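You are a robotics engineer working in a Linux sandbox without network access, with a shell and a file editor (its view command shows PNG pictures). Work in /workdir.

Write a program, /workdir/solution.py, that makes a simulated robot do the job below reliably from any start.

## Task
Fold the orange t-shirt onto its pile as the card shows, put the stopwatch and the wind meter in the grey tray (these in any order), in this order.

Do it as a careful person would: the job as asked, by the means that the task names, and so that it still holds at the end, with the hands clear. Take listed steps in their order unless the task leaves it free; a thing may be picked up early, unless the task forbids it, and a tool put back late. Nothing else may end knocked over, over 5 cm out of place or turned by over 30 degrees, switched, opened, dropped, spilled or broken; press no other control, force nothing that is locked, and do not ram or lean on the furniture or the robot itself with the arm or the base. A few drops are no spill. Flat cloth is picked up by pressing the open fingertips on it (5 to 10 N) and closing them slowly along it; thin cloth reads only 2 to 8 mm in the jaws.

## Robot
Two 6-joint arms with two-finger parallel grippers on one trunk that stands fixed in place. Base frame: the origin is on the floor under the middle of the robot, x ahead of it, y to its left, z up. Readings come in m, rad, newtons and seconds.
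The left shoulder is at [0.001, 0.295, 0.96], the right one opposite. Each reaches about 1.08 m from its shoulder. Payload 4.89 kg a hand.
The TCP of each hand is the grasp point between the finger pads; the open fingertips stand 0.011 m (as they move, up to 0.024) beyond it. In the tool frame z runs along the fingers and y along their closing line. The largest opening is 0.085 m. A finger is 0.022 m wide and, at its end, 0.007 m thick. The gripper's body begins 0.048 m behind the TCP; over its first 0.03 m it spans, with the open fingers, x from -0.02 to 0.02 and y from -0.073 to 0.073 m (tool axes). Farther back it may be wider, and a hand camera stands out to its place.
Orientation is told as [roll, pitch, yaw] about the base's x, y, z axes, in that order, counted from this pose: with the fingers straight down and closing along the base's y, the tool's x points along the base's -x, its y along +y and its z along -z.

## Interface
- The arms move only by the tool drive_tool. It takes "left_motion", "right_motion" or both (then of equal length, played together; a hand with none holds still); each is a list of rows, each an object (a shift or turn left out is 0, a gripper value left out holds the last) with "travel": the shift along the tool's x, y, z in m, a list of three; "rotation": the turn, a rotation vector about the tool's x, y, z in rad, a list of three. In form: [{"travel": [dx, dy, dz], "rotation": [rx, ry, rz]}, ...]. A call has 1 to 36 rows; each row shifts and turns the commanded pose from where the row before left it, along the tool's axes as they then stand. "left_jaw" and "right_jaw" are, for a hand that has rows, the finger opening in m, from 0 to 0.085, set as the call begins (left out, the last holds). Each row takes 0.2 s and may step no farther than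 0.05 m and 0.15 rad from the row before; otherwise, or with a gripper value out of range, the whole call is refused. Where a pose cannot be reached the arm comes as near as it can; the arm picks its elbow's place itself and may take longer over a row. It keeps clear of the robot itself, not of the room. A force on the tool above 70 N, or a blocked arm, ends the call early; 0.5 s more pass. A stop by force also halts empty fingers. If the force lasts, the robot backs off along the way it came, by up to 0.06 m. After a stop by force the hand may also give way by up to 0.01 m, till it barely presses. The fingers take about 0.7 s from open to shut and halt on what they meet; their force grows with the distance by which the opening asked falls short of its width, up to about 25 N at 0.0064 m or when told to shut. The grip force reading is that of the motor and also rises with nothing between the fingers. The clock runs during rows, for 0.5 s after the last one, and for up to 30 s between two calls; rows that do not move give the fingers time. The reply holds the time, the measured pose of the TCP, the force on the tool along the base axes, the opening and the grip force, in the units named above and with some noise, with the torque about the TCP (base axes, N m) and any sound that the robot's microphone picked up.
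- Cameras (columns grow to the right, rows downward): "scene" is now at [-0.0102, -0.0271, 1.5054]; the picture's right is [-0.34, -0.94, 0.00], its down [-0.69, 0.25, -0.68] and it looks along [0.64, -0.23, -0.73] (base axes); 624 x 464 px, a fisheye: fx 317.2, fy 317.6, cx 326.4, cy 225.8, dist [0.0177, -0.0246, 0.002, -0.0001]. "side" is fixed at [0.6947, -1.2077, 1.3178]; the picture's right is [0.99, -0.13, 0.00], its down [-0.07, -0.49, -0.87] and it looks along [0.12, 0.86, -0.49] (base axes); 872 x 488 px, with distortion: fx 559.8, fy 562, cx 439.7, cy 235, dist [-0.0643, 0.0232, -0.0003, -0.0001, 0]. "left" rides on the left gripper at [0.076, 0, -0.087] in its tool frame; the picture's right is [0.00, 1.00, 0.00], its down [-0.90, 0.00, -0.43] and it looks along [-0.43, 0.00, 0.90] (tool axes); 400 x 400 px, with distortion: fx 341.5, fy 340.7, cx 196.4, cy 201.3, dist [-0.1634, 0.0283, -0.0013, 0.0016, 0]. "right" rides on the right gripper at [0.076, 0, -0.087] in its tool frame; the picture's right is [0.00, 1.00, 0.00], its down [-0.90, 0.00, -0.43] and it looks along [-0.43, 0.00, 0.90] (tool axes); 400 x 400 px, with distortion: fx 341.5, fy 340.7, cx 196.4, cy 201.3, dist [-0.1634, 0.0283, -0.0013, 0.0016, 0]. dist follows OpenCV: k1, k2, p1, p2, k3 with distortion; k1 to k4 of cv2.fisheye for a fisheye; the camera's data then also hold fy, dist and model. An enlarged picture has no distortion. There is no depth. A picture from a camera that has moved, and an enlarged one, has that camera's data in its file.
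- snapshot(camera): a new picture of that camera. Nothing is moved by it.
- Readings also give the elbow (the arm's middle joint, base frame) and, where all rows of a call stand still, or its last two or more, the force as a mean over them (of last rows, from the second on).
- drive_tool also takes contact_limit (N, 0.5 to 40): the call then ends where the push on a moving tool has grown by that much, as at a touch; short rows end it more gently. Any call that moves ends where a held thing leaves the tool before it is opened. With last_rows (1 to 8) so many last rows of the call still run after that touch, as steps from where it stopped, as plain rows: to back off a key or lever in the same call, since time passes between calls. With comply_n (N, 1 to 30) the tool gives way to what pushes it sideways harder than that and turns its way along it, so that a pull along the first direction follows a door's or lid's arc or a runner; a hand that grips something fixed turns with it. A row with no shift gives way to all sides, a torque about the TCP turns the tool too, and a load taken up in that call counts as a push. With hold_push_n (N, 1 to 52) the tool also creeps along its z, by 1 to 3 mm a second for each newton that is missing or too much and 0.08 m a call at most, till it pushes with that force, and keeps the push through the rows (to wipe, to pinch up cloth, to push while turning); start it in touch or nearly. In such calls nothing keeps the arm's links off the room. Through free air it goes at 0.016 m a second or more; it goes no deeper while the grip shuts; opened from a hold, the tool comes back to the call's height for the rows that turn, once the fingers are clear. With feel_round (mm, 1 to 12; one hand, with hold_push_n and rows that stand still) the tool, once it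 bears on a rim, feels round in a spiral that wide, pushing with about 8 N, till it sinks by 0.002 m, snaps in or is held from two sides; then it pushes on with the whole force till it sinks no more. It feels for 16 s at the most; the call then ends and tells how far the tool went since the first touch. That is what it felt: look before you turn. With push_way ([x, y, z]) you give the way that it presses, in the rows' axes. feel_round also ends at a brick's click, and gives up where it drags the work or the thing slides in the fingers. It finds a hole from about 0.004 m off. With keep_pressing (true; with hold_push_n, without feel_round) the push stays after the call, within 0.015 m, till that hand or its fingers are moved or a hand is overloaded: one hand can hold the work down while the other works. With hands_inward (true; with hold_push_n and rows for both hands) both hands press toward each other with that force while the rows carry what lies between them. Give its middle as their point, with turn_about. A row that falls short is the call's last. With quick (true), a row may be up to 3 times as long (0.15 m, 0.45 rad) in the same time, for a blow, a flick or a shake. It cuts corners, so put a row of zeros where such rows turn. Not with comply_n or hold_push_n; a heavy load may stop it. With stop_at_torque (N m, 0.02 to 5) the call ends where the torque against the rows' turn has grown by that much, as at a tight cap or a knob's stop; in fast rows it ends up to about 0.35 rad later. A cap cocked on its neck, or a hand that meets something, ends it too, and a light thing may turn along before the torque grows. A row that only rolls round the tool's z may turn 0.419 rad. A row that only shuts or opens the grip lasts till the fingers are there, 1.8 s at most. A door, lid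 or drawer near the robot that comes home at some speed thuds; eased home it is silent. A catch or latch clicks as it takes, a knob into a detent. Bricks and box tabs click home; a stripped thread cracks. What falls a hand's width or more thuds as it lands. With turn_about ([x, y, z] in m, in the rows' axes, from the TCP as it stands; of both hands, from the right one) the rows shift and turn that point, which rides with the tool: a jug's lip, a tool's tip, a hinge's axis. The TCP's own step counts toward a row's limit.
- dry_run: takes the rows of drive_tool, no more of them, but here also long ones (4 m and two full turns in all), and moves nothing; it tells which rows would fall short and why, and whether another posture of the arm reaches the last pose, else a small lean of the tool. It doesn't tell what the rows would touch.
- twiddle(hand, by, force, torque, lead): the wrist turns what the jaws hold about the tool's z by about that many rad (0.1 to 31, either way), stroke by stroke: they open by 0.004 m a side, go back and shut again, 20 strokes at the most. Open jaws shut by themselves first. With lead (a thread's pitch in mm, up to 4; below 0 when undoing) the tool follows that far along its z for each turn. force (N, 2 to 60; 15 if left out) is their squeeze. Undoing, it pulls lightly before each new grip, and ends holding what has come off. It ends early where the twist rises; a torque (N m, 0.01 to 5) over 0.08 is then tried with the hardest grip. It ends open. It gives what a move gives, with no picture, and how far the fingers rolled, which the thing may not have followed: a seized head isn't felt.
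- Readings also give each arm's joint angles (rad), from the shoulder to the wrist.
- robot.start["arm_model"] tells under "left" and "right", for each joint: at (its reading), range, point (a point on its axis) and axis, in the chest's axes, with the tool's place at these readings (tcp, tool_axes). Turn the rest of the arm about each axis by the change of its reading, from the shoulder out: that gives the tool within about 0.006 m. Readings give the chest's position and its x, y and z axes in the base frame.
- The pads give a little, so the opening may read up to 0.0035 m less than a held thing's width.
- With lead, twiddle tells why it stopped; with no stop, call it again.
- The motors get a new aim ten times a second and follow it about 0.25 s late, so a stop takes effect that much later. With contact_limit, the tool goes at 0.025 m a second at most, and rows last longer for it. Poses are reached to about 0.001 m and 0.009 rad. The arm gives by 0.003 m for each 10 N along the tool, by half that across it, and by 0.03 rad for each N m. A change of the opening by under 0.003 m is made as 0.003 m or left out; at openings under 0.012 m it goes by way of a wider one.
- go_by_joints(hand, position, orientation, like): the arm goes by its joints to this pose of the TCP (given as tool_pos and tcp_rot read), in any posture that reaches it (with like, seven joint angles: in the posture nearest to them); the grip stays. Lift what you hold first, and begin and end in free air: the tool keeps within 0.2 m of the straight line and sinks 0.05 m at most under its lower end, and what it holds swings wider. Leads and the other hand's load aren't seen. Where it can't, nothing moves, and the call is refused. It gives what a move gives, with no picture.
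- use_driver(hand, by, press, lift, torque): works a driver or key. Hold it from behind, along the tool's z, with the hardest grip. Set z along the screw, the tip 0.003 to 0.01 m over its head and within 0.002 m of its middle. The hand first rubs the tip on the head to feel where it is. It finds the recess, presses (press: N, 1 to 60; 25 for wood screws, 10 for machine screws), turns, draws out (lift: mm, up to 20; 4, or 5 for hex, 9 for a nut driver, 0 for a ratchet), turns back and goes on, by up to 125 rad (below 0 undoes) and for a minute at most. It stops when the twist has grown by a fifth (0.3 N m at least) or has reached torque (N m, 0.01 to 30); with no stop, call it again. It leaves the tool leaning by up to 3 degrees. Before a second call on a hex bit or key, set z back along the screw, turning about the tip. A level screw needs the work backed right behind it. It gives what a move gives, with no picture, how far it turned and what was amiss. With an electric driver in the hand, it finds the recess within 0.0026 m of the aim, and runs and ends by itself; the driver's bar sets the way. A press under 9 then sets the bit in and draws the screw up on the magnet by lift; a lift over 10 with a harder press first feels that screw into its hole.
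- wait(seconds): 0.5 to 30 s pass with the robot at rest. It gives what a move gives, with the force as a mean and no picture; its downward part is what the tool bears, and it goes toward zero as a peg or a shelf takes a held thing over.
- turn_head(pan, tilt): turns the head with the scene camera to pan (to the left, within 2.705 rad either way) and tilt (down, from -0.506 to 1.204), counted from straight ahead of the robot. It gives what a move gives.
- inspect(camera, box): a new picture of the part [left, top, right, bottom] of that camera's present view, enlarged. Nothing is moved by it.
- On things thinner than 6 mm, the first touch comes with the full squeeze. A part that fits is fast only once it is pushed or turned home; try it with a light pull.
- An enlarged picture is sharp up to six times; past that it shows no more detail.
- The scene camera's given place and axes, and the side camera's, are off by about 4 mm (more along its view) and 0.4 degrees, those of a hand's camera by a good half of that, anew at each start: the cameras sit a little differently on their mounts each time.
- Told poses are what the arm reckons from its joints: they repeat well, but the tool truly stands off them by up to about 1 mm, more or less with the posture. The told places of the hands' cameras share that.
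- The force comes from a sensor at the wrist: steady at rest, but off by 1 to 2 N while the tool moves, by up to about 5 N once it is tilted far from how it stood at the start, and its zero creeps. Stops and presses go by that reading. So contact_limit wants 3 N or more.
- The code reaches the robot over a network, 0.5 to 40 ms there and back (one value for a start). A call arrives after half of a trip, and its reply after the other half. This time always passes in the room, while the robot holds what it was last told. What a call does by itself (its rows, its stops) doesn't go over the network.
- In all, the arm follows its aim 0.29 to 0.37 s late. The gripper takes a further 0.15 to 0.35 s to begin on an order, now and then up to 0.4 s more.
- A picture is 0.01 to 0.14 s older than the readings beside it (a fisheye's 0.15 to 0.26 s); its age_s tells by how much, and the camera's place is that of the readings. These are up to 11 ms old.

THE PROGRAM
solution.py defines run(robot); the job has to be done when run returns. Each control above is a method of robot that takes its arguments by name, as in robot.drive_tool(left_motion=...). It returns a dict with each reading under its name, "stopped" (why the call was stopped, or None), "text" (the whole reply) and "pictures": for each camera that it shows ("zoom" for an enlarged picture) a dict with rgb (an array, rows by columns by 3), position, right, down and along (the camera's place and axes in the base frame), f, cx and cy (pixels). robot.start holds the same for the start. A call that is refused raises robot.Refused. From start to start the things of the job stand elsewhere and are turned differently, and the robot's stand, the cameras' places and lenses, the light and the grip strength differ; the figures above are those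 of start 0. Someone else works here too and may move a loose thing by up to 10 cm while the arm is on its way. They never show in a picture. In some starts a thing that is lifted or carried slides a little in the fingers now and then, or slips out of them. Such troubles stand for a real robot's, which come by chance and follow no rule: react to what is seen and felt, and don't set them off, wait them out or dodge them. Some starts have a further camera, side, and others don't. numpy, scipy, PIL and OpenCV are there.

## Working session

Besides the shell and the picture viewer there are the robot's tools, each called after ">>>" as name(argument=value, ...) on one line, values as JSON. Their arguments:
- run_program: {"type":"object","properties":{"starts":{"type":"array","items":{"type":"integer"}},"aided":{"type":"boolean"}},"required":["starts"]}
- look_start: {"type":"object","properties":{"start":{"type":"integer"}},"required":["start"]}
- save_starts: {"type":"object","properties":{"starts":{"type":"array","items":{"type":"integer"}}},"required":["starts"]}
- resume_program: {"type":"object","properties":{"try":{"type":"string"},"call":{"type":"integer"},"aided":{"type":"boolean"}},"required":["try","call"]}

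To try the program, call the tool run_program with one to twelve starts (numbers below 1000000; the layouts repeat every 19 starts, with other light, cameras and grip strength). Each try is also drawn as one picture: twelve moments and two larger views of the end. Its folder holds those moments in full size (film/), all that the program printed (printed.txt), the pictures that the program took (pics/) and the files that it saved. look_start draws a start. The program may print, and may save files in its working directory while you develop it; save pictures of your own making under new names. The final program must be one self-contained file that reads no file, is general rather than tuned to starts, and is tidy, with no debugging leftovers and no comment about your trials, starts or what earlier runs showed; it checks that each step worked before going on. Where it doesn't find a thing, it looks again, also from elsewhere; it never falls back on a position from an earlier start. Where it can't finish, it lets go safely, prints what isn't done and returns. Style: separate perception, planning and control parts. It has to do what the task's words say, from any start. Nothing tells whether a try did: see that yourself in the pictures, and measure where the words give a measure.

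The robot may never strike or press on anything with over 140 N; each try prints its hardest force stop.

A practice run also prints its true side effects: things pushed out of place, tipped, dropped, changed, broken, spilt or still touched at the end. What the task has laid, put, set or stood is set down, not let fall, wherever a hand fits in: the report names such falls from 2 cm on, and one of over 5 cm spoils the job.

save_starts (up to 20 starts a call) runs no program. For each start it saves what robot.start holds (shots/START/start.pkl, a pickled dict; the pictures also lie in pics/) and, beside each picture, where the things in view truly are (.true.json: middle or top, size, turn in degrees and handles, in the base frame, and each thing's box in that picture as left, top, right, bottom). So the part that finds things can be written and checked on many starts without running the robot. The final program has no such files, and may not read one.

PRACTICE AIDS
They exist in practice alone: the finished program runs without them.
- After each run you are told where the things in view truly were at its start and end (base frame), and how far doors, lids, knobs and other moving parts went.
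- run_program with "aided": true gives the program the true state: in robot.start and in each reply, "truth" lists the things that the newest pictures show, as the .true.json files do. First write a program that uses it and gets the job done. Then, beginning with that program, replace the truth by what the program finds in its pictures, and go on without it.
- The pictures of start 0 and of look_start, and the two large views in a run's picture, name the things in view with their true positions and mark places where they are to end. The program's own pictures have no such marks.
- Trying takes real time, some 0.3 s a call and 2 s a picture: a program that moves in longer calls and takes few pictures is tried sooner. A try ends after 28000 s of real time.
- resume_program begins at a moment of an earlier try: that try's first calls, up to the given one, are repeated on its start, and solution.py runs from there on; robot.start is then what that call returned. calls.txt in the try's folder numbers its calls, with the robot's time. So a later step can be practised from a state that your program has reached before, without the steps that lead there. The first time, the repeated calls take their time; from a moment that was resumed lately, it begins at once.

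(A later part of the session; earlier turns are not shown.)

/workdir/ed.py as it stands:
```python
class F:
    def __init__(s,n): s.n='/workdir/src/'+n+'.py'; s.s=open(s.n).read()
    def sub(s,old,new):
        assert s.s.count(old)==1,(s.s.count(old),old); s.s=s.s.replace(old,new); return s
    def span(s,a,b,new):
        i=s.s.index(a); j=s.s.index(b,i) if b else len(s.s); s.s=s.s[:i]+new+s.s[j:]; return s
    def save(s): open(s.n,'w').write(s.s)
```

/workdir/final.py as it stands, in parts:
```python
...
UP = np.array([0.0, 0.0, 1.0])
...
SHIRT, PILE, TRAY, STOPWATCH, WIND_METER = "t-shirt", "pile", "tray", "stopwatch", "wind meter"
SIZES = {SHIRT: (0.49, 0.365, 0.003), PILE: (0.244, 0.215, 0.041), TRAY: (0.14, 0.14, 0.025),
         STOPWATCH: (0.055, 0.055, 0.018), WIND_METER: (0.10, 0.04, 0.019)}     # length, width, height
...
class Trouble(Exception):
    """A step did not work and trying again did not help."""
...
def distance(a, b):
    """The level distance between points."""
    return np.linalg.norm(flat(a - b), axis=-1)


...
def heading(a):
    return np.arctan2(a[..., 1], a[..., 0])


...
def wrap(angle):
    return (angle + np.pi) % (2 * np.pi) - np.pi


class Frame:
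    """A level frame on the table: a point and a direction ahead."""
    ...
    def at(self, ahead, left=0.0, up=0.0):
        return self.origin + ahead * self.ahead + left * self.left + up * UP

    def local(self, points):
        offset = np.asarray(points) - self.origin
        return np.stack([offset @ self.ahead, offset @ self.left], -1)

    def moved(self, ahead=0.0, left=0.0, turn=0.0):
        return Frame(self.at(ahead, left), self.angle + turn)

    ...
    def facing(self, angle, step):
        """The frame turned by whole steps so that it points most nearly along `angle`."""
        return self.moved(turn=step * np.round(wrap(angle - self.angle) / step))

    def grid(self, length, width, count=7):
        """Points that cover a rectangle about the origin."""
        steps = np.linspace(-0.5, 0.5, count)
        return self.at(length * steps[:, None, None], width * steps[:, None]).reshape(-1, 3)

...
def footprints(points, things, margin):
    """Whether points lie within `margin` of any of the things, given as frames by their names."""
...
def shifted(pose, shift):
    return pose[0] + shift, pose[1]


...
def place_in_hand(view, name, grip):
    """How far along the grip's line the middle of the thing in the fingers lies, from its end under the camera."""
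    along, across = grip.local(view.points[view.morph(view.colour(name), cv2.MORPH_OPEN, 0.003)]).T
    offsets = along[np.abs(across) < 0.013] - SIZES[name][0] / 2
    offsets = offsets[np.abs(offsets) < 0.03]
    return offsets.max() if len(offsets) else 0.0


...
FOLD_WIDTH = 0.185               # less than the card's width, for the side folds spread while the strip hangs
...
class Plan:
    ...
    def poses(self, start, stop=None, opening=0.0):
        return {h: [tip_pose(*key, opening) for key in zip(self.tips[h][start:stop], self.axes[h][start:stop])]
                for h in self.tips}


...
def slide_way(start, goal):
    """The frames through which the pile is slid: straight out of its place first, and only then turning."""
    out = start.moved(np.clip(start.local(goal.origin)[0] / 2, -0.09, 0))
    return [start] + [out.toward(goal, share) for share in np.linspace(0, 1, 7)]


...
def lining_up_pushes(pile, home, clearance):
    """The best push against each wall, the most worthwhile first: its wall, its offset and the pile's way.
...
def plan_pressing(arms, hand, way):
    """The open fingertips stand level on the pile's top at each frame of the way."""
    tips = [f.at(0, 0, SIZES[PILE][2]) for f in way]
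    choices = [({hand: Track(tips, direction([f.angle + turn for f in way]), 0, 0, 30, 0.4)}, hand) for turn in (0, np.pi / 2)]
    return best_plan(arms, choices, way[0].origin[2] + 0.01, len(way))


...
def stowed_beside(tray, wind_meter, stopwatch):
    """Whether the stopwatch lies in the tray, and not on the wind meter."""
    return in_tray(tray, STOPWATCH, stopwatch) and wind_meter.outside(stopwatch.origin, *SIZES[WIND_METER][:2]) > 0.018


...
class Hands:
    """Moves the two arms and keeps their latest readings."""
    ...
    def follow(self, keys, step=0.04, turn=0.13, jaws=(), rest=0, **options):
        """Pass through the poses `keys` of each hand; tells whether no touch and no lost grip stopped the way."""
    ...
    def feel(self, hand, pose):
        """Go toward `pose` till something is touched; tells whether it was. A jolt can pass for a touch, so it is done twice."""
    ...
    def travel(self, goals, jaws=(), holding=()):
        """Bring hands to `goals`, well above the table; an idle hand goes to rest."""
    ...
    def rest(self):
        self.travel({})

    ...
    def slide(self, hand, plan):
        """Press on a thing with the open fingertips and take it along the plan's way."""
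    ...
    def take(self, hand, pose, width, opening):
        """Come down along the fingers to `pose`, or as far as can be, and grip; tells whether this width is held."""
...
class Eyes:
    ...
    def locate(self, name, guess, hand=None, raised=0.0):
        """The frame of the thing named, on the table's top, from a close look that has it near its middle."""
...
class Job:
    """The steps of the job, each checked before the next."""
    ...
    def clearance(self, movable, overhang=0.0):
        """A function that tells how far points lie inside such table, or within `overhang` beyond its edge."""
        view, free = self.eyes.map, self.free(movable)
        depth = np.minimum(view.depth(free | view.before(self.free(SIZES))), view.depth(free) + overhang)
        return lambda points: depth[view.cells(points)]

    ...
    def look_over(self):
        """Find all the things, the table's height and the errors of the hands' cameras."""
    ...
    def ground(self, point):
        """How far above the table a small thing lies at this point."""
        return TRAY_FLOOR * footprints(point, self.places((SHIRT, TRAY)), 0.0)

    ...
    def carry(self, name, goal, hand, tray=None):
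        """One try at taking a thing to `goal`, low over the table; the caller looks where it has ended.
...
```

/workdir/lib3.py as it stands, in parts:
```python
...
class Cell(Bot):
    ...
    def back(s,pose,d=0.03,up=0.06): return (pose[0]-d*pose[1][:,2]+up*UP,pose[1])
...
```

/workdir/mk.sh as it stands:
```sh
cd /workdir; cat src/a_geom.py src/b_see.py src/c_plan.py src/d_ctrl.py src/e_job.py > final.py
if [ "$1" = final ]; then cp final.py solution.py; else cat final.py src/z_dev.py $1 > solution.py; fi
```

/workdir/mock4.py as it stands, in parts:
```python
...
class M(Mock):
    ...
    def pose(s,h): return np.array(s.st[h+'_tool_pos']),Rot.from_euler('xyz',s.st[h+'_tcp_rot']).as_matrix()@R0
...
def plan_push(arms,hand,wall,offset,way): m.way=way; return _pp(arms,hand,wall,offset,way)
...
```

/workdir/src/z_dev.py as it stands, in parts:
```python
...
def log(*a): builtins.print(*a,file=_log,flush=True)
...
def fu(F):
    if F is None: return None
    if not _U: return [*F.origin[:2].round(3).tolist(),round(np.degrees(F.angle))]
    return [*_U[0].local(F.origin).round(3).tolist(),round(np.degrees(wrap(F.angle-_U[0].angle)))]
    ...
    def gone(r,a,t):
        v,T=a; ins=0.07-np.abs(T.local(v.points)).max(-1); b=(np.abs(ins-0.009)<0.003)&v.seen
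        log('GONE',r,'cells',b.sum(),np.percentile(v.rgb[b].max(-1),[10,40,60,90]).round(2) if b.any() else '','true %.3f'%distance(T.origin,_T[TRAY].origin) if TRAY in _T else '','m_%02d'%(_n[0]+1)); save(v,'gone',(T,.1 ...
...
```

```bash
cd /workdir && export OMP_NUM_THREADS=1 OPENBLAS_NUM_THREADS=1; PYTHONPATH=. python3 - <<'E'
from ed import F
f=F('b_see')
f.sub("""    offsets = offsets[np.abs(offsets) < 0.03]
""","""    offsets = offsets[offsets < 0.03]
""")
f.save()

f=F('c_plan')
f.sub("""    A push from behind may slant and turn a little; till that will do, the pile is lined up.
    \"\"\"
    (ahead, left), turn = pile.local(home.origin), wrap(home.angle - pile.angle)
    slant = 0.17 * max(ahead, 0)
    if abs(left) > slant + 0.018 or abs(turn) > (0.15 if ahead > 0.03 else 0.25):
        for wall, offset, way in lining_up_pushes(pile, home, clearance):
            plan = plan_push(arms, hand, wall, offset, way)
            landing = Frame(plan.tips[hand][0], pile.angle + wall).grid(0.03, 0.11)
            if plan.slack > -0.004 and clearance(landing).min() > 0:
                return plan, way[-1]
""","""    A push from behind may slant and turn a little; till that will do, the pile is lined up.
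    Once it is about home, it is not pushed out of place again for the sake of a small turn.
    \"\"\"
    (ahead, left), turn = pile.local(home.origin), wrap(home.angle - pile.angle)
    slant, about_home = 0.17 * max(ahead, 0), ahead < 0.03 and abs(turn) < 0.25
    if abs(left) > slant + 0.018 or abs(turn) > 0.15 and not about_home:
        for wall, offset, way in lining_up_pushes(pile, home, clearance):
            if about_home and distance(way[-1].origin, home.origin) > distance(pile.origin, home.origin) - 0.005:
                continue
            plan = plan_push(arms, hand, wall, offset, way)
            landing = Frame(plan.tips[hand][0], pile.angle + wall).grid(0.03, 0.11)
            if plan.slack > -0.004 and clearance(landing).min() > 0:
                return plan, way[-1]
""")
f.sub("""def plan_pressing(arms, hand, way):
    \"\"\"The open fingertips stand level on the pile's top at each frame of the way.\"\"\"
    tips = [f.at(0, 0, SIZES[PILE][2]) for f in way]
""","""def plan_pressing(arms, hand, name, way):
    \"\"\"The open fingertips stand level on the named thing's top at each frame of the way.\"\"\"
    tips = [f.at(0, 0, SIZES[name][2]) for f in way]
""")
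f.span("def in_tray(","def stowed_beside(",'''def body(name, frame, margin=0.0):
    """Points that cover the wind meter or the round stopwatch, but for a margin."""
    length, width = np.array(SIZES[name][:2]) - 2 * margin
    points = frame.grid(length, width)
    return points if name == WIND_METER else points[distance(points, frame.origin) < 0.51 * length]


def in_tray(tray, name, frame):
    """Whether the thing named lies within the tray's walls."""
    return np.abs(tray.local(body(name, frame))).max() < SIZES[TRAY][0] / 2


def on_wall(tray, name, frame):
    """Whether the thing named lies partly on a wall of the tray."""
    return not in_tray(tray, name, frame) and footprints(body(name, frame, 0.004), {TRAY: tray}, 0.0).any()


def way_off_wall(tray, name, frame):
    """The way out for a thing that lies so close outside the tray that a finger would not fit between; else None."""
    fingers = frame.grid(0.04, SIZES[name][1] + 2 * (GRIP_ROOM + 0.011), 15)
    if footprints(fingers, {TRAY: tray}, 0.0).any() and not footprints(body(name, frame, 0.004), {TRAY: tray}, 0.0).any():
        outward = tray.facing(heading(frame.origin - tray.origin), np.pi / 2).ahead
        return [frame, Frame(frame.origin + 0.03 * outward, frame.angle)]


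''')
f.sub("PILE_OUTLINE = ","GRIP_ROOM = 0.013                # between each open finger and the thing that is to be gripped\nPILE_OUTLINE = ")
f.save()

f=F('d_ctrl')
f.sub("""    def slide(self, hand, plan):
        \"\"\"Press on a thing with the open fingertips and take it along the plan's way.\"\"\"
        opening, force = 0.08, 24
""","""    def slide(self, hand, plan, opening, force):
        \"\"\"Press on a thing with the open fingertips and take it along the plan's way.\"\"\"
""")
f.sub("self.travel({hand: shifted(poses[0], 0.02 * UP)}, {hand: opening})","self.travel({hand: shifted(poses[0], 0.02 * UP)}, {hand: opening})")
f.save()

f=F('e_job')
f.sub("""        self.packet = 0.0        # how far the folded shirt raises the pile's outline
""","""        self.packet = 0.0        # how far the folded shirt raises the pile's outline,
        self.skew = 0.0          # and how far it turns it
""")
f.sub("""        self.at[name] = self.eyes.locate(name, self.at.get(name), hand, self.packet * (name == PILE))
""","""        raised, skew = (self.packet, self.skew) if name == PILE else (0.0, 0.0)
        self.at[name] = self.eyes.locate(name, self.at.get(name), hand, raised).moved(turn=-skew)
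""")
f.sub("-0.02 < width - FOLD_WIDTH < 0.03 and","abs(width - FOLD_WIDTH) < 0.03 and")
f.sub("plan_pressing(self.arms, hand, slide_way(pile, self.at[PILE])))","plan_pressing(self.arms, hand, PILE, slide_way(pile, self.at[PILE])), 0.08, 24)")
f.sub("""        overhang = np.abs(pile.local""","""        self.skew = np.clip(wrap(frame.angle - pile.angle), -0.1, 0.1)
        overhang = np.abs(pile.local""")
f.sub("""        if distance(thing.origin, self.arms[hand].base) < 0.93:
            self.carry(name, goal, hand, self.at[TRAY])
""","""        way_out = way_off_wall(self.at[TRAY], name, thing)
        if way_out:
            self.hands.slide(hand, plan_pressing(self.arms, hand, name, way_out), 0.014, 6)
            self.at[name] = way_out[-1]
        elif distance(thing.origin, self.arms[hand].base) < 0.93:
            self.carry(name, goal, hand, self.at[TRAY])
""")
f.sub('''"""One try at taking a thing into the tray or, if no hand reaches both well, at bringing it nearer."""''',
      '''"""One try at taking a thing into the tray, or at bringing it to where it can be taken from."""''')
f.sub("""        If it cannot be set down there, or the `tray` for it has gone, it is taken back.
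""","""        If it cannot be set down there or in the `tray` that is named for it, it is taken back.
""")
f.sub("""        first, last = (shifted(poses[k], self.ground(plan.tips[hand][k]) * (name != TRAY) * UP) for k in (0, -1))
        if not hands.take(hand, first, width, width + 0.026):
            return
        opening = 0.03 if name == TRAY else width + 0.006
""","""        first, last = (shifted(poses[k], self.ground(plan.tips[hand][k]) * (name != TRAY) * UP) for k in (0, -1))
        above_wall = tray and on_wall(tray, name, self.at[name])
        if not hands.take(hand, shifted(poses[0], SIZES[TRAY][2] * UP) if above_wall else first, width, width + 2 * GRIP_ROOM):
            return
        high = max(hands.pose(hand)[0][2] - first[0][2], 0)      # how much higher than usual it is gripped
        opening = 0.03 if name == TRAY else width + 0.006
""")
f.sub("""        way = [shifted(pose, height * UP) for pose, height in zip(poses, heights)]""","""        way = [shifted(pose, (height + high) * UP) for pose, height in zip(poses, heights)]""")
f.sub("hands.lower(hand, last, 0.011 if tray else 0.03)","hands.lower(hand, last, high + (0.011 if tray else 0.03))")
f.sub('''"""The pose for setting a thing down, allowing for how it lies in the fingers; None if the tray has gone."""''',
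      '''"""The pose for setting a thing down, allowing for its slide in the fingers; None if that is far or the tray has gone."""''')
f.sub("""        return shifted(pose, -place_in_hand(underside, name, grip) * grip.ahead)
""","""        slid = place_in_hand(underside, name, grip)
        return shifted(pose, -slid * grip.ahead) if abs(slid) < 0.025 else None
""")
f.sub("hands.feel(hand, shifted(hands.pose(hand), -0.06 * UP))","hands.feel(hand, shifted(hands.pose(hand), -0.08 * UP))")
f.save()
E
cat > exp/e19.py <<'E'

class Done(Exception): pass
def do(self):
    H=self.hands; self.look_over(); hand='left'
    bring=Job.bring; st={'name':None,'n':0}
    def b(s,name,goal):
        if st['name']==WIND_METER and name==STOPWATCH: raise Done
        st['n']+=1
        if st['n']>4: raise Trouble('too many')
        log('BRING',name,'on_wall',on_wall(s.at[TRAY],name,s.at[name]),'off',bool(way_off_wall(s.at[TRAY],name,s.at[name])),(1000*s.at[TRAY].local(s.at[name].origin)).round())
        bring(s,name,goal)
    Job.bring=b
    def stow(name):
        st.update(name=name,n=0)
        try: self.stow()
        except Done: pass
        except Trouble as t: log('CASE FAILED',t); return
        log('CASE ok after',st['n'],'tray',fu(self.at[TRAY]))
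    lower=Hands.lower
    def case(name,off,turn):
        log('CASE',name,off,turn); tray=self.at[TRAY]
        goal=tray.facing(-np.pi/2,np.pi/2).moved(0.07+off,0,turn)
        Hands.lower=lambda s,h,p,e: s.follow({h:[shifted(p,0.029*UP)]},rest=1)
        self.carry(name,goal,hand); Hands.lower=lower
        stow(name)
    stow(WIND_METER)
    for off,turn in ((0.027,1.57),(0.008,1.57),(-0.012,1.57),(-0.035,0.0),(0.02,0.2)): case(WIND_METER,off,turn)
    stow(STOPWATCH)
    for off,turn in ((0.033,1.57),(0.012,1.57),(-0.015,0.0)): case(STOPWATCH,off,turn)
    H.rest()
Job.do=do
E
sh mk.sh; for k in 13 5; do SLIP=0.2 python3 mock4.py $k >/dev/null 2>&1; grep -E "WARN|Trace|PRINT|END|Error" /tmp/m/$k/log.txt; done; sh mk.sh exp/e19.py; SLIP=0 timeout 300 python3 mock4.py 5 2>&1 | tail -3;  grep -E "WARN|Trace|PRINT|END|Error|CASE|BRING" /tmp/m/5/log.txt
```

```text
END
PRINT WORLD 13 {'pile': ([0.977, 0.41, 1], [0.978, 0.409, 3]), 'tray': ([0.701, 0.314, 2], [0.701, 0.314, 2]), 'stopwatch': ([0.83, -0.232, -20], [0.71, 0.356, -72]), 'wind meter': ([0.891, -0.337, 85], [0.697, 0.285, 2])} t 495 cpu 80
END
PRINT WORLD 5 {'pile': ([0.973, 0.411, 1], [0.973, 0.409, 1]), 'tray': ([0.715, 0.337, 7], [0.715, 0.337, 7]), 'stopwatch': ([0.793, -0.245, -171], [0.697, 0.314, -105]), 'wind meter': ([0.92, -0.365, -95], [0.696, 0.361, 166])} t 394 cpu 73
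WORLD 5 {'pile': ([0.973, 0.411, 1], [0.973, 0.411, 1]), 'tray': ([0.715, 0.337, 7], [0.715, 0.337, 7]), 'stopwatch': ([0.793, -0.245, -171], [0.723, 0.32, -81]), 'wind meter': ([0.92, -0.365, -95], [0.698, 0.364, 9])} t 894 cpu 157
BRING wind meter on_wall False off False [ 117. -722.]
CASE ok after 1 tray [0.715, 0.337, 7]
CASE wind meter 0.027 1.57
BRING wind meter on_wall False off True [  1. -97.]
BRING wind meter on_wall False off True [  1. -97.]
BRING wind meter on_wall False off True [  1. -97.]
BRING wind meter on_wall False off True [  1. -97.]
CASE FAILED too many
CASE wind meter 0.008 1.57
BRING wind meter on_wall True off False [ -7. -75.]
CASE ok after 1 tray [0.715, 0.337, 7]
CASE wind meter -0.012 1.57
BRING wind meter on_wall True off False [ -6. -55.]
CASE ok after 1 tray [0.715, 0.337, 7]
CASE wind meter -0.035 0.0
BRING wind meter on_wall True off False [  2. -35.]
CASE ok after 1 tray [0.715, 0.337, 7]
CASE wind meter 0.02 0.2
BRING wind meter on_wall True off False [ -3. -89.]
CASE ok after 1 tray [0.715, 0.337, 7]
BRING stopwatch on_wall False off False [   6. -589.]
CASE ok after 1 tray [0.715, 0.337, 7]
CASE stopwatch 0.033 1.57
BRING stopwatch on_wall False off True [  -0. -103.]
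BRING stopwatch on_wall False off True [  -0. -104.]
BRING stopwatch on_wall False off True [  -0. -104.]
BRING stopwatch on_wall False off True [  -0. -104.]
CASE FAILED too many
CASE stopwatch 0.012 1.57
BRING stopwatch on_wall True off False [  0. -82.]
BRING stopwatch on_wall True off False [  4. -51.]
BRING stopwatch on_wall False off False [ 4. -7.]
CASE ok after 3 tray [0.715, 0.337, 7]
CASE stopwatch -0.015 0.0
BRING stopwatch on_wall True off False [  0. -56.]
BRING stopwatch on_wall True off False [  4. -49.]
BRING stopwatch on_wall True off False [  3. -48.]
BRING stopwatch on_wall False off False [ 4. -7.]
CASE ok after 4 tray [0.715, 0.337, 7]
END
PRINT WORLD 5 {'pile': ([0.973, 0.411, 1], [0.973, 0.411, 1]), 'tray': ([0.715, 0.337, 7], [0.715, 0.337, 7]), 'stopwatch': ([0.793, -0.245, -171], [0.723, 0.32, -81]), 'wind meter': ([0.92, -0.365, -95], [0.698, 0.364, 9])} t 894 cpu 157
```

```bash
cd /workdir && ls && cat mk.sh && cat exp/e19.py && wc -l src/*.py
```

```text
__pycache__
dump.py
ed.py
exp
final.py
kin.py
lay.py
lib.py
lib2.py
lib3.py
mk.sh
mock.py
mock2.py
mock3.py
mock4.py
old
per.py
pics
rect.py
reg
reg.py
rep.sh
runs
search.py
sheet.py
shots
solution.py
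src
start0
t.py
t2.py
tp.py
cd /workdir; cat src/a_geom.py src/b_see.py src/c_plan.py src/d_ctrl.py src/e_job.py > final.py
if [ "$1" = final ]; then cp final.py solution.py; else cat final.py src/z_dev.py $1 > solution.py; fi

class Done(Exception): pass
def do(self):
    H=self.hands; self.look_over(); hand='left'
    bring=Job.bring; st={'name':None,'n':0}
    def b(s,name,goal):
        if st['name']==WIND_METER and name==STOPWATCH: raise Done
        st['n']+=1
        if st['n']>4: raise Trouble('too many')
        log('BRING',name,'on_wall',on_wall(s.at[TRAY],name,s.at[name]),'off',bool(way_off_wall(s.at[TRAY],name,s.at[name])),(1000*s.at[TRAY].local(s.at[name].origin)).round())
        bring(s,name,goal)
    Job.bring=b
    def stow(name):
        st.update(name=name,n=0)
        try: self.stow()
        except Done: pass
        except Trouble as t: log('CASE FAILED',t); return
        log('CASE ok after',st['n'],'tray',fu(self.at[TRAY]))
    lower=Hands.lower
    def case(name,off,turn):
        log('CASE',name,off,turn); tray=self.at[TRAY]
        goal=tray.facing(-np.pi/2,np.pi/2).moved(0.07+off,0,turn)
        Hands.lower=lambda s,h,p,e: s.follow({h:[shifted(p,0.029*UP)]},rest=1)
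        self.carry(name,goal,hand); Hands.lower=lower
        stow(name)
    stow(WIND_METER)
    for off,turn in ((0.027,1.57),(0.008,1.57),(-0.012,1.57),(-0.035,0.0),(0.02,0.2)): case(WIND_METER,off,turn)
    stow(STOPWATCH)
    for off,turn in ((0.033,1.57),(0.012,1.57),(-0.015,0.0)): case(STOPWATCH,off,turn)
    H.rest()
Job.do=do
  230 src/a_geom.py
  292 src/b_see.py
  578 src/c_plan.py
  333 src/d_ctrl.py
  302 src/e_job.py
    1 src/keys.py
   87 src/z_dev.py
 1823 total
```

```bash
cd /workdir && cat src/e_job.py
```

```text
# --------------------------------------------------------------------------
# The job
# --------------------------------------------------------------------------

class Job:
    """The steps of the job, each checked before the next."""

    def __init__(self, robot):
        self.hands = Hands(robot)
        self.eyes = Eyes(self.hands)
        self.arms = self.hands.arms
        self.at = {}             # where each thing on the table was last seen
        self.homes = {}          # where the things belong that are moved aside for the folding
        self.table_top = False   # the cells of the map that are known to be table
        self.doubted = None      # where the tray was last thought to have gone from
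        self.packet = 0.0        # how far the folded shirt raises the pile's outline,
        self.skew = 0.0          # and how far it turns it
        self.undone = ["folding the t-shirt onto its pile", "putting the wind meter in the tray",
                       "putting the stopwatch in the tray"]

    def do(self):
        self.look_over()
        layout = choose_layout(self.arms, self.at[SHIRT], self.at[PILE], self.clearance(self.at))
        self.make_room(layout)
        strip, width = self.fold_sides(layout)
        self.fold_onto_pile(self.fetch_pile(layout, strip, width))
        self.undone.pop(0)
        self.put_back()
        self.pat_flat()
        self.stow()
        self.hands.rest()

    def give_up(self, trouble):
        """Let go, tidy up as far as can be and tell what is left."""
        print("Stopped because", trouble)
        for step in (self.hands.let_go, self.put_back, self.hands.rest):
            try:
                step()
            except (Trouble, self.hands.robot.Refused) as further:
                print("While tidying up:", further)
        print("Not done:", "; ".join(self.undone + [f"putting the {name} back" for name in self.homes]))

    def places(self, names):
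        return {name: self.at[name] for name in names if name in self.at}

    def see(self, name, hand=None):
        raised, skew = (self.packet, self.skew) if name == PILE else (0.0, 0.0)
        self.at[name] = self.eyes.locate(name, self.at.get(name), hand, raised).moved(turn=-skew)
        return self.at[name]

    def free(self, movable):
        """The cells of the map that are bare table, or will be once the things `movable` are gone."""
        view = self.eyes.map
        self.table_top = self.table_top | view.bare() | footprints(view.points, self.at, 0.018)
        staying = footprints(view.points, self.places(set(SIZES) - set(movable)), 0.02)
        return view.morph(self.table_top, cv2.MORPH_CLOSE, 0.025) & ~staying

    def clearance(self, movable, overhang=0.0):
        """A function that tells how far points lie inside such table, or within `overhang` beyond its edge."""
        view, free = self.eyes.map, self.free(movable)
        depth = np.minimum(view.depth(free | view.before(self.free(SIZES))), view.depth(free) + overhang)
        return lambda points: depth[view.cells(points)]

    def spot(self, start, size, hands, allowed, passable):
        """The nearest free spot for the hands among the cells `allowed`, with a way to it over the things `passable`."""
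        for _ in range(5):
            place = free_spot(self.eyes.map, self.free(()) & allowed, self.free(passable), start, size,
                              [self.arms[h] for h in hands])
            if place:
                return place
            if not self.eyes.explore(self.at[TRAY].origin):
                break
        raise Trouble("there is no free place on the table")

    def look_over(self):
        """Find all the things, the table's height and the errors of the hands' cameras."""
        self.hands.follow({h: [shifted(self.hands.pose(h), max(self.hands.table + 0.39 - self.hands.pose(h)[0][2], 0) * UP)]
                           for h in HANDS})
        self.eyes.survey()
        for name in (SHIRT, STOPWATCH, WIND_METER, PILE, TRAY):
            self.see(name)
        spot = self.spot(self.at[TRAY], 0.07, HANDS, True, self.at).origin
        self.hands.touch_table(handiest(self.arms, [spot]), spot)
        self.at = {name: Frame([*f.origin[:2], self.hands.table], f.angle) for name, f in self.at.items()}
        for hand in HANDS:
            self.eyes.calibrate(hand, self.places((STOPWATCH, WIND_METER, TRAY)))

    def make_room(self, layout):
        """Move aside what stands in the way of the folding."""
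        needed = self.at[SHIRT], self.at[PILE], layout
        allowed = elbow_room(self.eyes.map.points, *needed) > 0
        slack = dict.fromkeys((TRAY, WIND_METER, STOPWATCH), 0.0)
        for _ in range(15):
            name = next((n for n in slack if elbow_room(self.at[n].origin, *needed) < half_span(n) - slack[n]), None)
            if name is None:
                return
            slack[name], place = 0.025, self.at[name].origin
            hands = [h for h in HANDS if distance(place, self.arms[h].base) < 0.95] or [handiest(self.arms, [place])]
            size, passable = (half_span(name), [TRAY]) if name == TRAY else (half_span(name) + 0.02, self.at)
            spot = self.spot(self.at[name], size, hands, allowed, passable)
            hand = handiest(self.arms, [place, spot.origin])
            if distance(self.see(name, hand).origin, place) > 0.02:
                continue
            if name == TRAY:
                self.homes.setdefault(TRAY, self.at[TRAY])
            self.carry(name, spot, hand)
            self.see(name, hand)
            if name != TRAY and TRAY in self.homes:
                self.see(TRAY, hand)
        raise Trouble(f"the {name} cannot be moved out of the way")

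    def fold_sides(self, layout):
        """Fold both sides and sleeves to the shirt's back; gives the strip's frame and width."""
        shirt = self.see(SHIRT)
        for _ in range(3):
            plan = plan_sides_in(self.arms, shirt, layout.strip, layout.side, layout.hem_hand, layout.sides_in)
            if plan.slack < -0.008:
                raise Trouble("the shirt lies out of reach")
            self.hands.pinch_both(plan, SIDE_OPENING, SIZES[SHIRT][2])
            self.hands.lay_cloth(plan, [(8, 0.04, 2), (12, 0.03, 0), (16, 0.025, 0)], 0.018)
            self.at.pop(SHIRT, None)
            strip, length, width, excess = self.eyes.measure(SHIRT, layout.strip, raised=0.004)
            strip.origin[2] = self.hands.table
            if abs(length - SIZES[SHIRT][0]) < 0.04 and abs(width - FOLD_WIDTH) < 0.03 and excess < 0.025:
                return strip, width
            shirt = strip.moved(0, layout.side * ((width - FOLD_WIDTH) / 2 - 0.006))
        raise Trouble("the shirt's sides do not stay folded in")

    def fetch_pile(self, layout, strip, width):
        """Slide the pile to where both hands reach it; gives the plan for laying the shirt on it there."""
        hand = handiest(self.arms, [self.at[PILE].origin])
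        pile = self.homes[PILE] = self.see(PILE, hand)
        creep, twist = PILE_CREEP * distance(pile.origin, layout.pile.origin), PILE_CREEP * wrap(pile.angle - layout.pile.angle)
        for _ in range(3):
            self.at[PILE] = Frame(pile.toward(layout.pile, 1.03).origin, layout.pile.angle + twist)
            self.hands.slide(hand, plan_pressing(self.arms, hand, PILE, slide_way(pile, self.at[PILE])), 0.08, 24)
            pile = self.see(PILE, hand)
            length = self.eyes.measure(PILE, pile, hand)[1]
            shear = max(length - PILE_OUTLINE, 0)        # how far the top shirt has slid on the one under it
            target = pile.moved(-shear / 2 - creep, -LAY_DRIFT, -twist)
            plan = plan_halving(self.arms, strip, width, target, layout.edges, layout.halving)
            if plan.slack > -0.006 and distance(pile.origin, layout.pile.origin) < 0.04:
                return plan
        raise Trouble("the pile does not come within reach of both hands")

    def fold_onto_pile(self, plan):
        """Fold the strip in half, hem underneath, onto the pile, and measure it."""
        self.hands.pinch_both(plan, CROSS_OPENING, 2 * SIZES[SHIRT][2])
        self.hands.lay_cloth(plan, [(3, 0.025, 0), (8, 0.035, 3), (14, 0.025, 0)], 0.024)
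        self.packet, pile = 0.017, self.at[PILE]
        frame, length, width, excess = self.eyes.measure(PILE, pile, handiest(self.arms, [pile.origin]), self.packet)
        self.skew = np.clip(wrap(frame.angle - pile.angle), -0.1, 0.1)
        overhang = np.abs(pile.local(frame.origin)) + (np.array([length, width]) - SIZES[PILE][:2]) / 2
        if overhang.max() > 0.028 or excess > 0.025:
            raise Trouble(f"the shirt lies untidily on the pile, {length:.2f} by {width:.2f} m")

    def put_back(self):
        """Bring the pile and the tray back to where they stood."""
        if PILE in self.homes:
            self.push_pile(self.homes[PILE])
            del self.homes[PILE]
        if TRAY in self.homes:
            self.return_tray(self.homes[TRAY])
            del self.homes[TRAY]

    def push_pile(self, home):
        """Push the pile home by its walls, so that nothing presses on the shirt."""
        hand = handiest(self.arms, [home.origin])
        for _ in range(10):
            push = next_push(self.arms, hand, self.at[PILE], home, self.clearance([PILE], 0.08))
            if push is None:
                break
            plan, self.at[PILE] = push
            self.hands.push(hand, plan)
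            self.see(PILE, hand)
        if distance(self.at[PILE].origin, home.origin) > 0.04 or abs(wrap(self.at[PILE].angle - home.angle)) > 0.3:
            raise Trouble("the pile does not go back to its place")

    def return_tray(self, home):
        hand = handiest(self.arms, [self.at[TRAY].origin, home.origin])
        for _ in range(6):
            tray = self.see(TRAY, hand)
            if distance(tray.origin, home.origin) < 0.015 and abs(wrap(tray.facing(home.angle, np.pi / 2).angle - home.angle)) < 0.2:
                return
            self.carry(TRAY, home, hand)
        raise Trouble("the tray does not go back to its place")

    def pat_flat(self):
        """Pat the shirt down on its pile."""
        hand = handiest(self.arms, [self.at[PILE].origin])
        self.hands.pat(hand, plan_patting(self.arms, hand, self.see(PILE, hand)))
        self.see(PILE, hand)

    def stow(self):
        """Put the wind meter in the tray, and the stopwatch beside it."""
        for _ in range(14):
            hand = handiest(self.arms, [self.at[name].origin for name in (TRAY, WIND_METER, STOPWATCH)])
            tray, wind_meter = self.see(TRAY, hand), self.see(WIND_METER, hand)
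            beside, spare = stopwatch_place(tray, wind_meter)
            if in_tray(tray, WIND_METER, wind_meter) and (spare > 0.001 or stowed_beside(tray, wind_meter, self.at[STOPWATCH])):
                self.undone = ["putting the stopwatch in the tray"]
                if stowed_beside(tray, wind_meter, self.see(STOPWATCH, hand)):
                    self.undone = []
                    return
                name, goal = STOPWATCH, beside
            else:
                name, goal = WIND_METER, wind_meter_place(tray, self.at[STOPWATCH])
            self.bring(name, goal)
        raise Trouble(f"the {name} does not get into the tray")

    def bring(self, name, goal):
        """One try at taking a thing into the tray, or at bringing it to where it can be taken from."""
        thing = self.at[name]
        hand = handiest(self.arms, [thing.origin, goal.origin])
        if distance(goal.origin, self.arms[hand].base) > 1.02:
            hand = other(hand)
        way_out = way_off_wall(self.at[TRAY], name, thing)
        if way_out:
            self.hands.slide(hand, plan_pressing(self.arms, hand, name, way_out), 0.014, 6)
            self.at[name] = way_out[-1]
        elif distance(thing.origin, self.arms[hand].base) < 0.93:
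            self.carry(name, goal, hand, self.at[TRAY])
        else:
            spot = self.spot(thing, half_span(name) + 0.02, [hand], True, self.at)
            self.carry(name, spot, handiest(self.arms, [thing.origin, spot.origin]))

    def ground(self, point):
        """How far above the table a small thing lies at this point."""
        return TRAY_FLOOR * footprints(point, self.places((SHIRT, TRAY)), 0.0)

    def approach(self, name, goal, hand, width):
        """Hover over a thing and follow it if it has moved; gives the plan and the poses for carrying it."""
        for _ in range(3):
            start = self.at[name]
            plan = plan_carry(self.arms, hand, name, start, goal, self.at[PILE])
            if plan.slack < -0.008:
                raise Trouble(f"the {name} lies out of reach")
            tips = plan.tips[hand] + (0.012 if name == TRAY else 0.003) * UP
            poses = [standing(tip, axes, width) for tip, axes in zip(tips, plan.axes[hand])]
            self.hands.travel({hand: shifted(poses[0], -0.11 * poses[0][1][:, 2])})
            if name == TRAY:
                return plan, poses
            seen = find(name, self.eyes.view_of(name, start.origin, self.eyes.snapshot(hand), self.ground(start.origin)))
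            if seen is None:
                break
            if distance(seen.origin, start.origin) < 0.006:
                return plan, poses
            self.at[name] = Frame([*seen.origin[:2], self.hands.table], seen.angle)
        return None, None

    def carry(self, name, goal, hand, tray=None):
        """One try at taking a thing to `goal`, low over the table; the caller looks where it has ended.

        If it cannot be set down there or in the `tray` that is named for it, it is taken back.
        """
        hands, width = self.hands, TRAY_WALL if name == TRAY else SIZES[name][1]
        plan, poses = self.approach(name, goal, hand, width)
        if plan is None:
            return
        first, last = (shifted(poses[k], self.ground(plan.tips[hand][k]) * (name != TRAY) * UP) for k in (0, -1))
        above_wall = tray and on_wall(tray, name, self.at[name])
        if not hands.take(hand, shifted(poses[0], SIZES[TRAY][2] * UP) if above_wall else first, width, width + 2 * GRIP_ROOM):
            return
        high = max(hands.pose(hand)[0][2] - first[0][2], 0)      # how much higher than usual it is gripped
        opening = 0.03 if name == TRAY else width + 0.006
        things = self.places({TRAY, STOPWATCH, WIND_METER} - {name})
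        heights = np.full(len(poses), 0.006) if name == TRAY else carry_heights(plan.tips[hand], things)
        way = [shifted(pose, (height + high) * UP) for pose, height in zip(poses, heights)]
        if hands.convey(hand, way):
            last = self.aim(name, hand, last, heights[-1], tray) if tray else last
            if last and hands.lower(hand, last, high + (0.011 if tray else 0.03)):
                self.at[name] = goal
                hands.release(hand, opening)
                return
            if hands.holds(hand):
                hands.convey(hand, way[::-1])
        if hands.holds(hand):
            hands.feel(hand, shifted(hands.pose(hand), -0.08 * UP))
        offset = flat(self.at[name].origin - plan.tips[hand][0])
        self.at[name] = Frame([*(hands.tip(hand) + offset)[:2], hands.table], self.at[name].angle)
        hands.release(hand, opening)

    def aim(self, name, hand, pose, height, tray):
        """The pose for setting a thing down, allowing for its slide in the fingers; None if that is far or the tray has gone."""
        grip, picture = Frame(self.hands.tip(hand), heading(left_of(pose[1][:, 1]))), self.eyes.snapshot(hand)
        confirmed = self.doubted and distance(self.doubted.origin, tray.origin) < 0.01
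        if not confirmed and tray_has_gone(self.eyes.view_of(TRAY, tray.origin, picture), tray):
            self.doubted = tray
            return None
        underside = self.eyes.view_of(name, grip.origin, picture, height - SIZES[name][2])
        slid = place_in_hand(underside, name, grip)
        return shifted(pose, -slid * grip.ahead) if abs(slid) < 0.025 else None


def run(robot):
    job = Job(robot)
    try:
        job.do()
    except (Trouble, robot.Refused) as trouble:
        job.give_up(trouble)
```

```bash
cd /workdir && grep -n "CASE\|BRING" /tmp/m/5/log.txt | head -60; tail -5 solution.py
```

```text
39:BRING wind meter on_wall False off False [ 117. -722.]
62:CASE ok after 1 tray [0.715, 0.337, 7]
63:CASE wind meter 0.027 1.57
79:BRING wind meter on_wall False off True [  1. -97.]
92:BRING wind meter on_wall False off True [  1. -97.]
105:BRING wind meter on_wall False off True [  1. -97.]
118:BRING wind meter on_wall False off True [  1. -97.]
131:CASE FAILED too many
132:CASE wind meter 0.008 1.57
149:BRING wind meter on_wall True off False [ -7. -75.]
172:CASE ok after 1 tray [0.715, 0.337, 7]
173:CASE wind meter -0.012 1.57
189:BRING wind meter on_wall True off False [ -6. -55.]
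212:CASE ok after 1 tray [0.715, 0.337, 7]
213:CASE wind meter -0.035 0.0
229:BRING wind meter on_wall True off False [  2. -35.]
252:CASE ok after 1 tray [0.715, 0.337, 7]
253:CASE wind meter 0.02 0.2
269:BRING wind meter on_wall True off False [ -3. -89.]
292:CASE ok after 1 tray [0.715, 0.337, 7]
299:BRING stopwatch on_wall False off False [   6. -589.]
321:CASE ok after 1 tray [0.715, 0.337, 7]
322:CASE stopwatch 0.033 1.57
339:BRING stopwatch on_wall False off True [  -0. -103.]
352:BRING stopwatch on_wall False off True [  -0. -104.]
365:BRING stopwatch on_wall False off True [  -0. -104.]
378:BRING stopwatch on_wall False off True [  -0. -104.]
391:CASE FAILED too many
392:CASE stopwatch 0.012 1.57
409:BRING stopwatch on_wall True off False [  0. -82.]
431:BRING stopwatch on_wall True off False [  4. -51.]
452:BRING stopwatch on_wall False off False [ 4. -7.]
473:CASE ok after 3 tray [0.715, 0.337, 7]
474:CASE stopwatch -0.015 0.0
491:BRING stopwatch on_wall True off False [  0. -56.]
512:BRING stopwatch on_wall True off False [  4. -49.]
533:BRING stopwatch on_wall True off False [  3. -48.]
554:BRING stopwatch on_wall False off False [ 4. -7.]
575:CASE ok after 4 tray [0.715, 0.337, 7]
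    for off,turn in ((0.027,1.57),(0.008,1.57),(-0.012,1.57),(-0.035,0.0),(0.02,0.2)): case(WIND_METER,off,turn)
    stow(STOPWATCH)
    for off,turn in ((0.033,1.57),(0.012,1.57),(-0.015,0.0)): case(STOPWATCH,off,turn)
    H.rest()
Job.do=do
```

>>> run_program(starts=[209], aided=true)

```text
start 209: the program ran to its end; ended at 750 s after 322 calls; force stops 0; side effects: none; picture: runs/041_start209/film.png
truly, at the start (base frame, m): orange t-shirt middle [0.869, -0.23, 0.742], its own corners (two of the hem, then the upper outer ends) [[0.609, -0.047, 0.742], [0.609, -0.412, 0.743], [0.996, -0.504, 0.743], [0.996, 0.045, 0.743]], the middle of its top edge [1.093, -0.23, 0.742], 100% lying open; stopwatch middle [0.806, -0.457, 0.749], turned -58.0 degrees; grey tray top [0.738, 0.119, 0.744], turned -106.0 degrees; wind meter middle [0.794, -0.681, 0.749], turned 108.0 degrees; open day tray middle [0.738, 0.119, 0.752], turned -106.0 degrees
truly, at the end (base frame, m): orange t-shirt middle [0.869, -0.23, 0.742], its own corners (two of the hem, then the upper outer ends) [[0.609, -0.047, 0.742], [0.609, -0.412, 0.743], [0.996, -0.504, 0.742], [0.996, 0.045, 0.742]], the middle of its top edge [1.093, -0.23, 0.742], 100% lying open; stopwatch middle [0.741, 0.116, 0.753], turned -114.0 degrees; grey tray top [0.744, 0.134, 0.744], turned -105.0 degrees; wind meter middle [0.748, 0.18, 0.753], turned -106.0 degrees; spare receiver pack middle [0.19, -0.67, 0.74], turned 5.0 degrees
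truly, parts that move: blue tool box lid turns from 0 (shut) to 100 (open) degrees: -0 at the start, -0 to -0 on the way, -0 at the end
```

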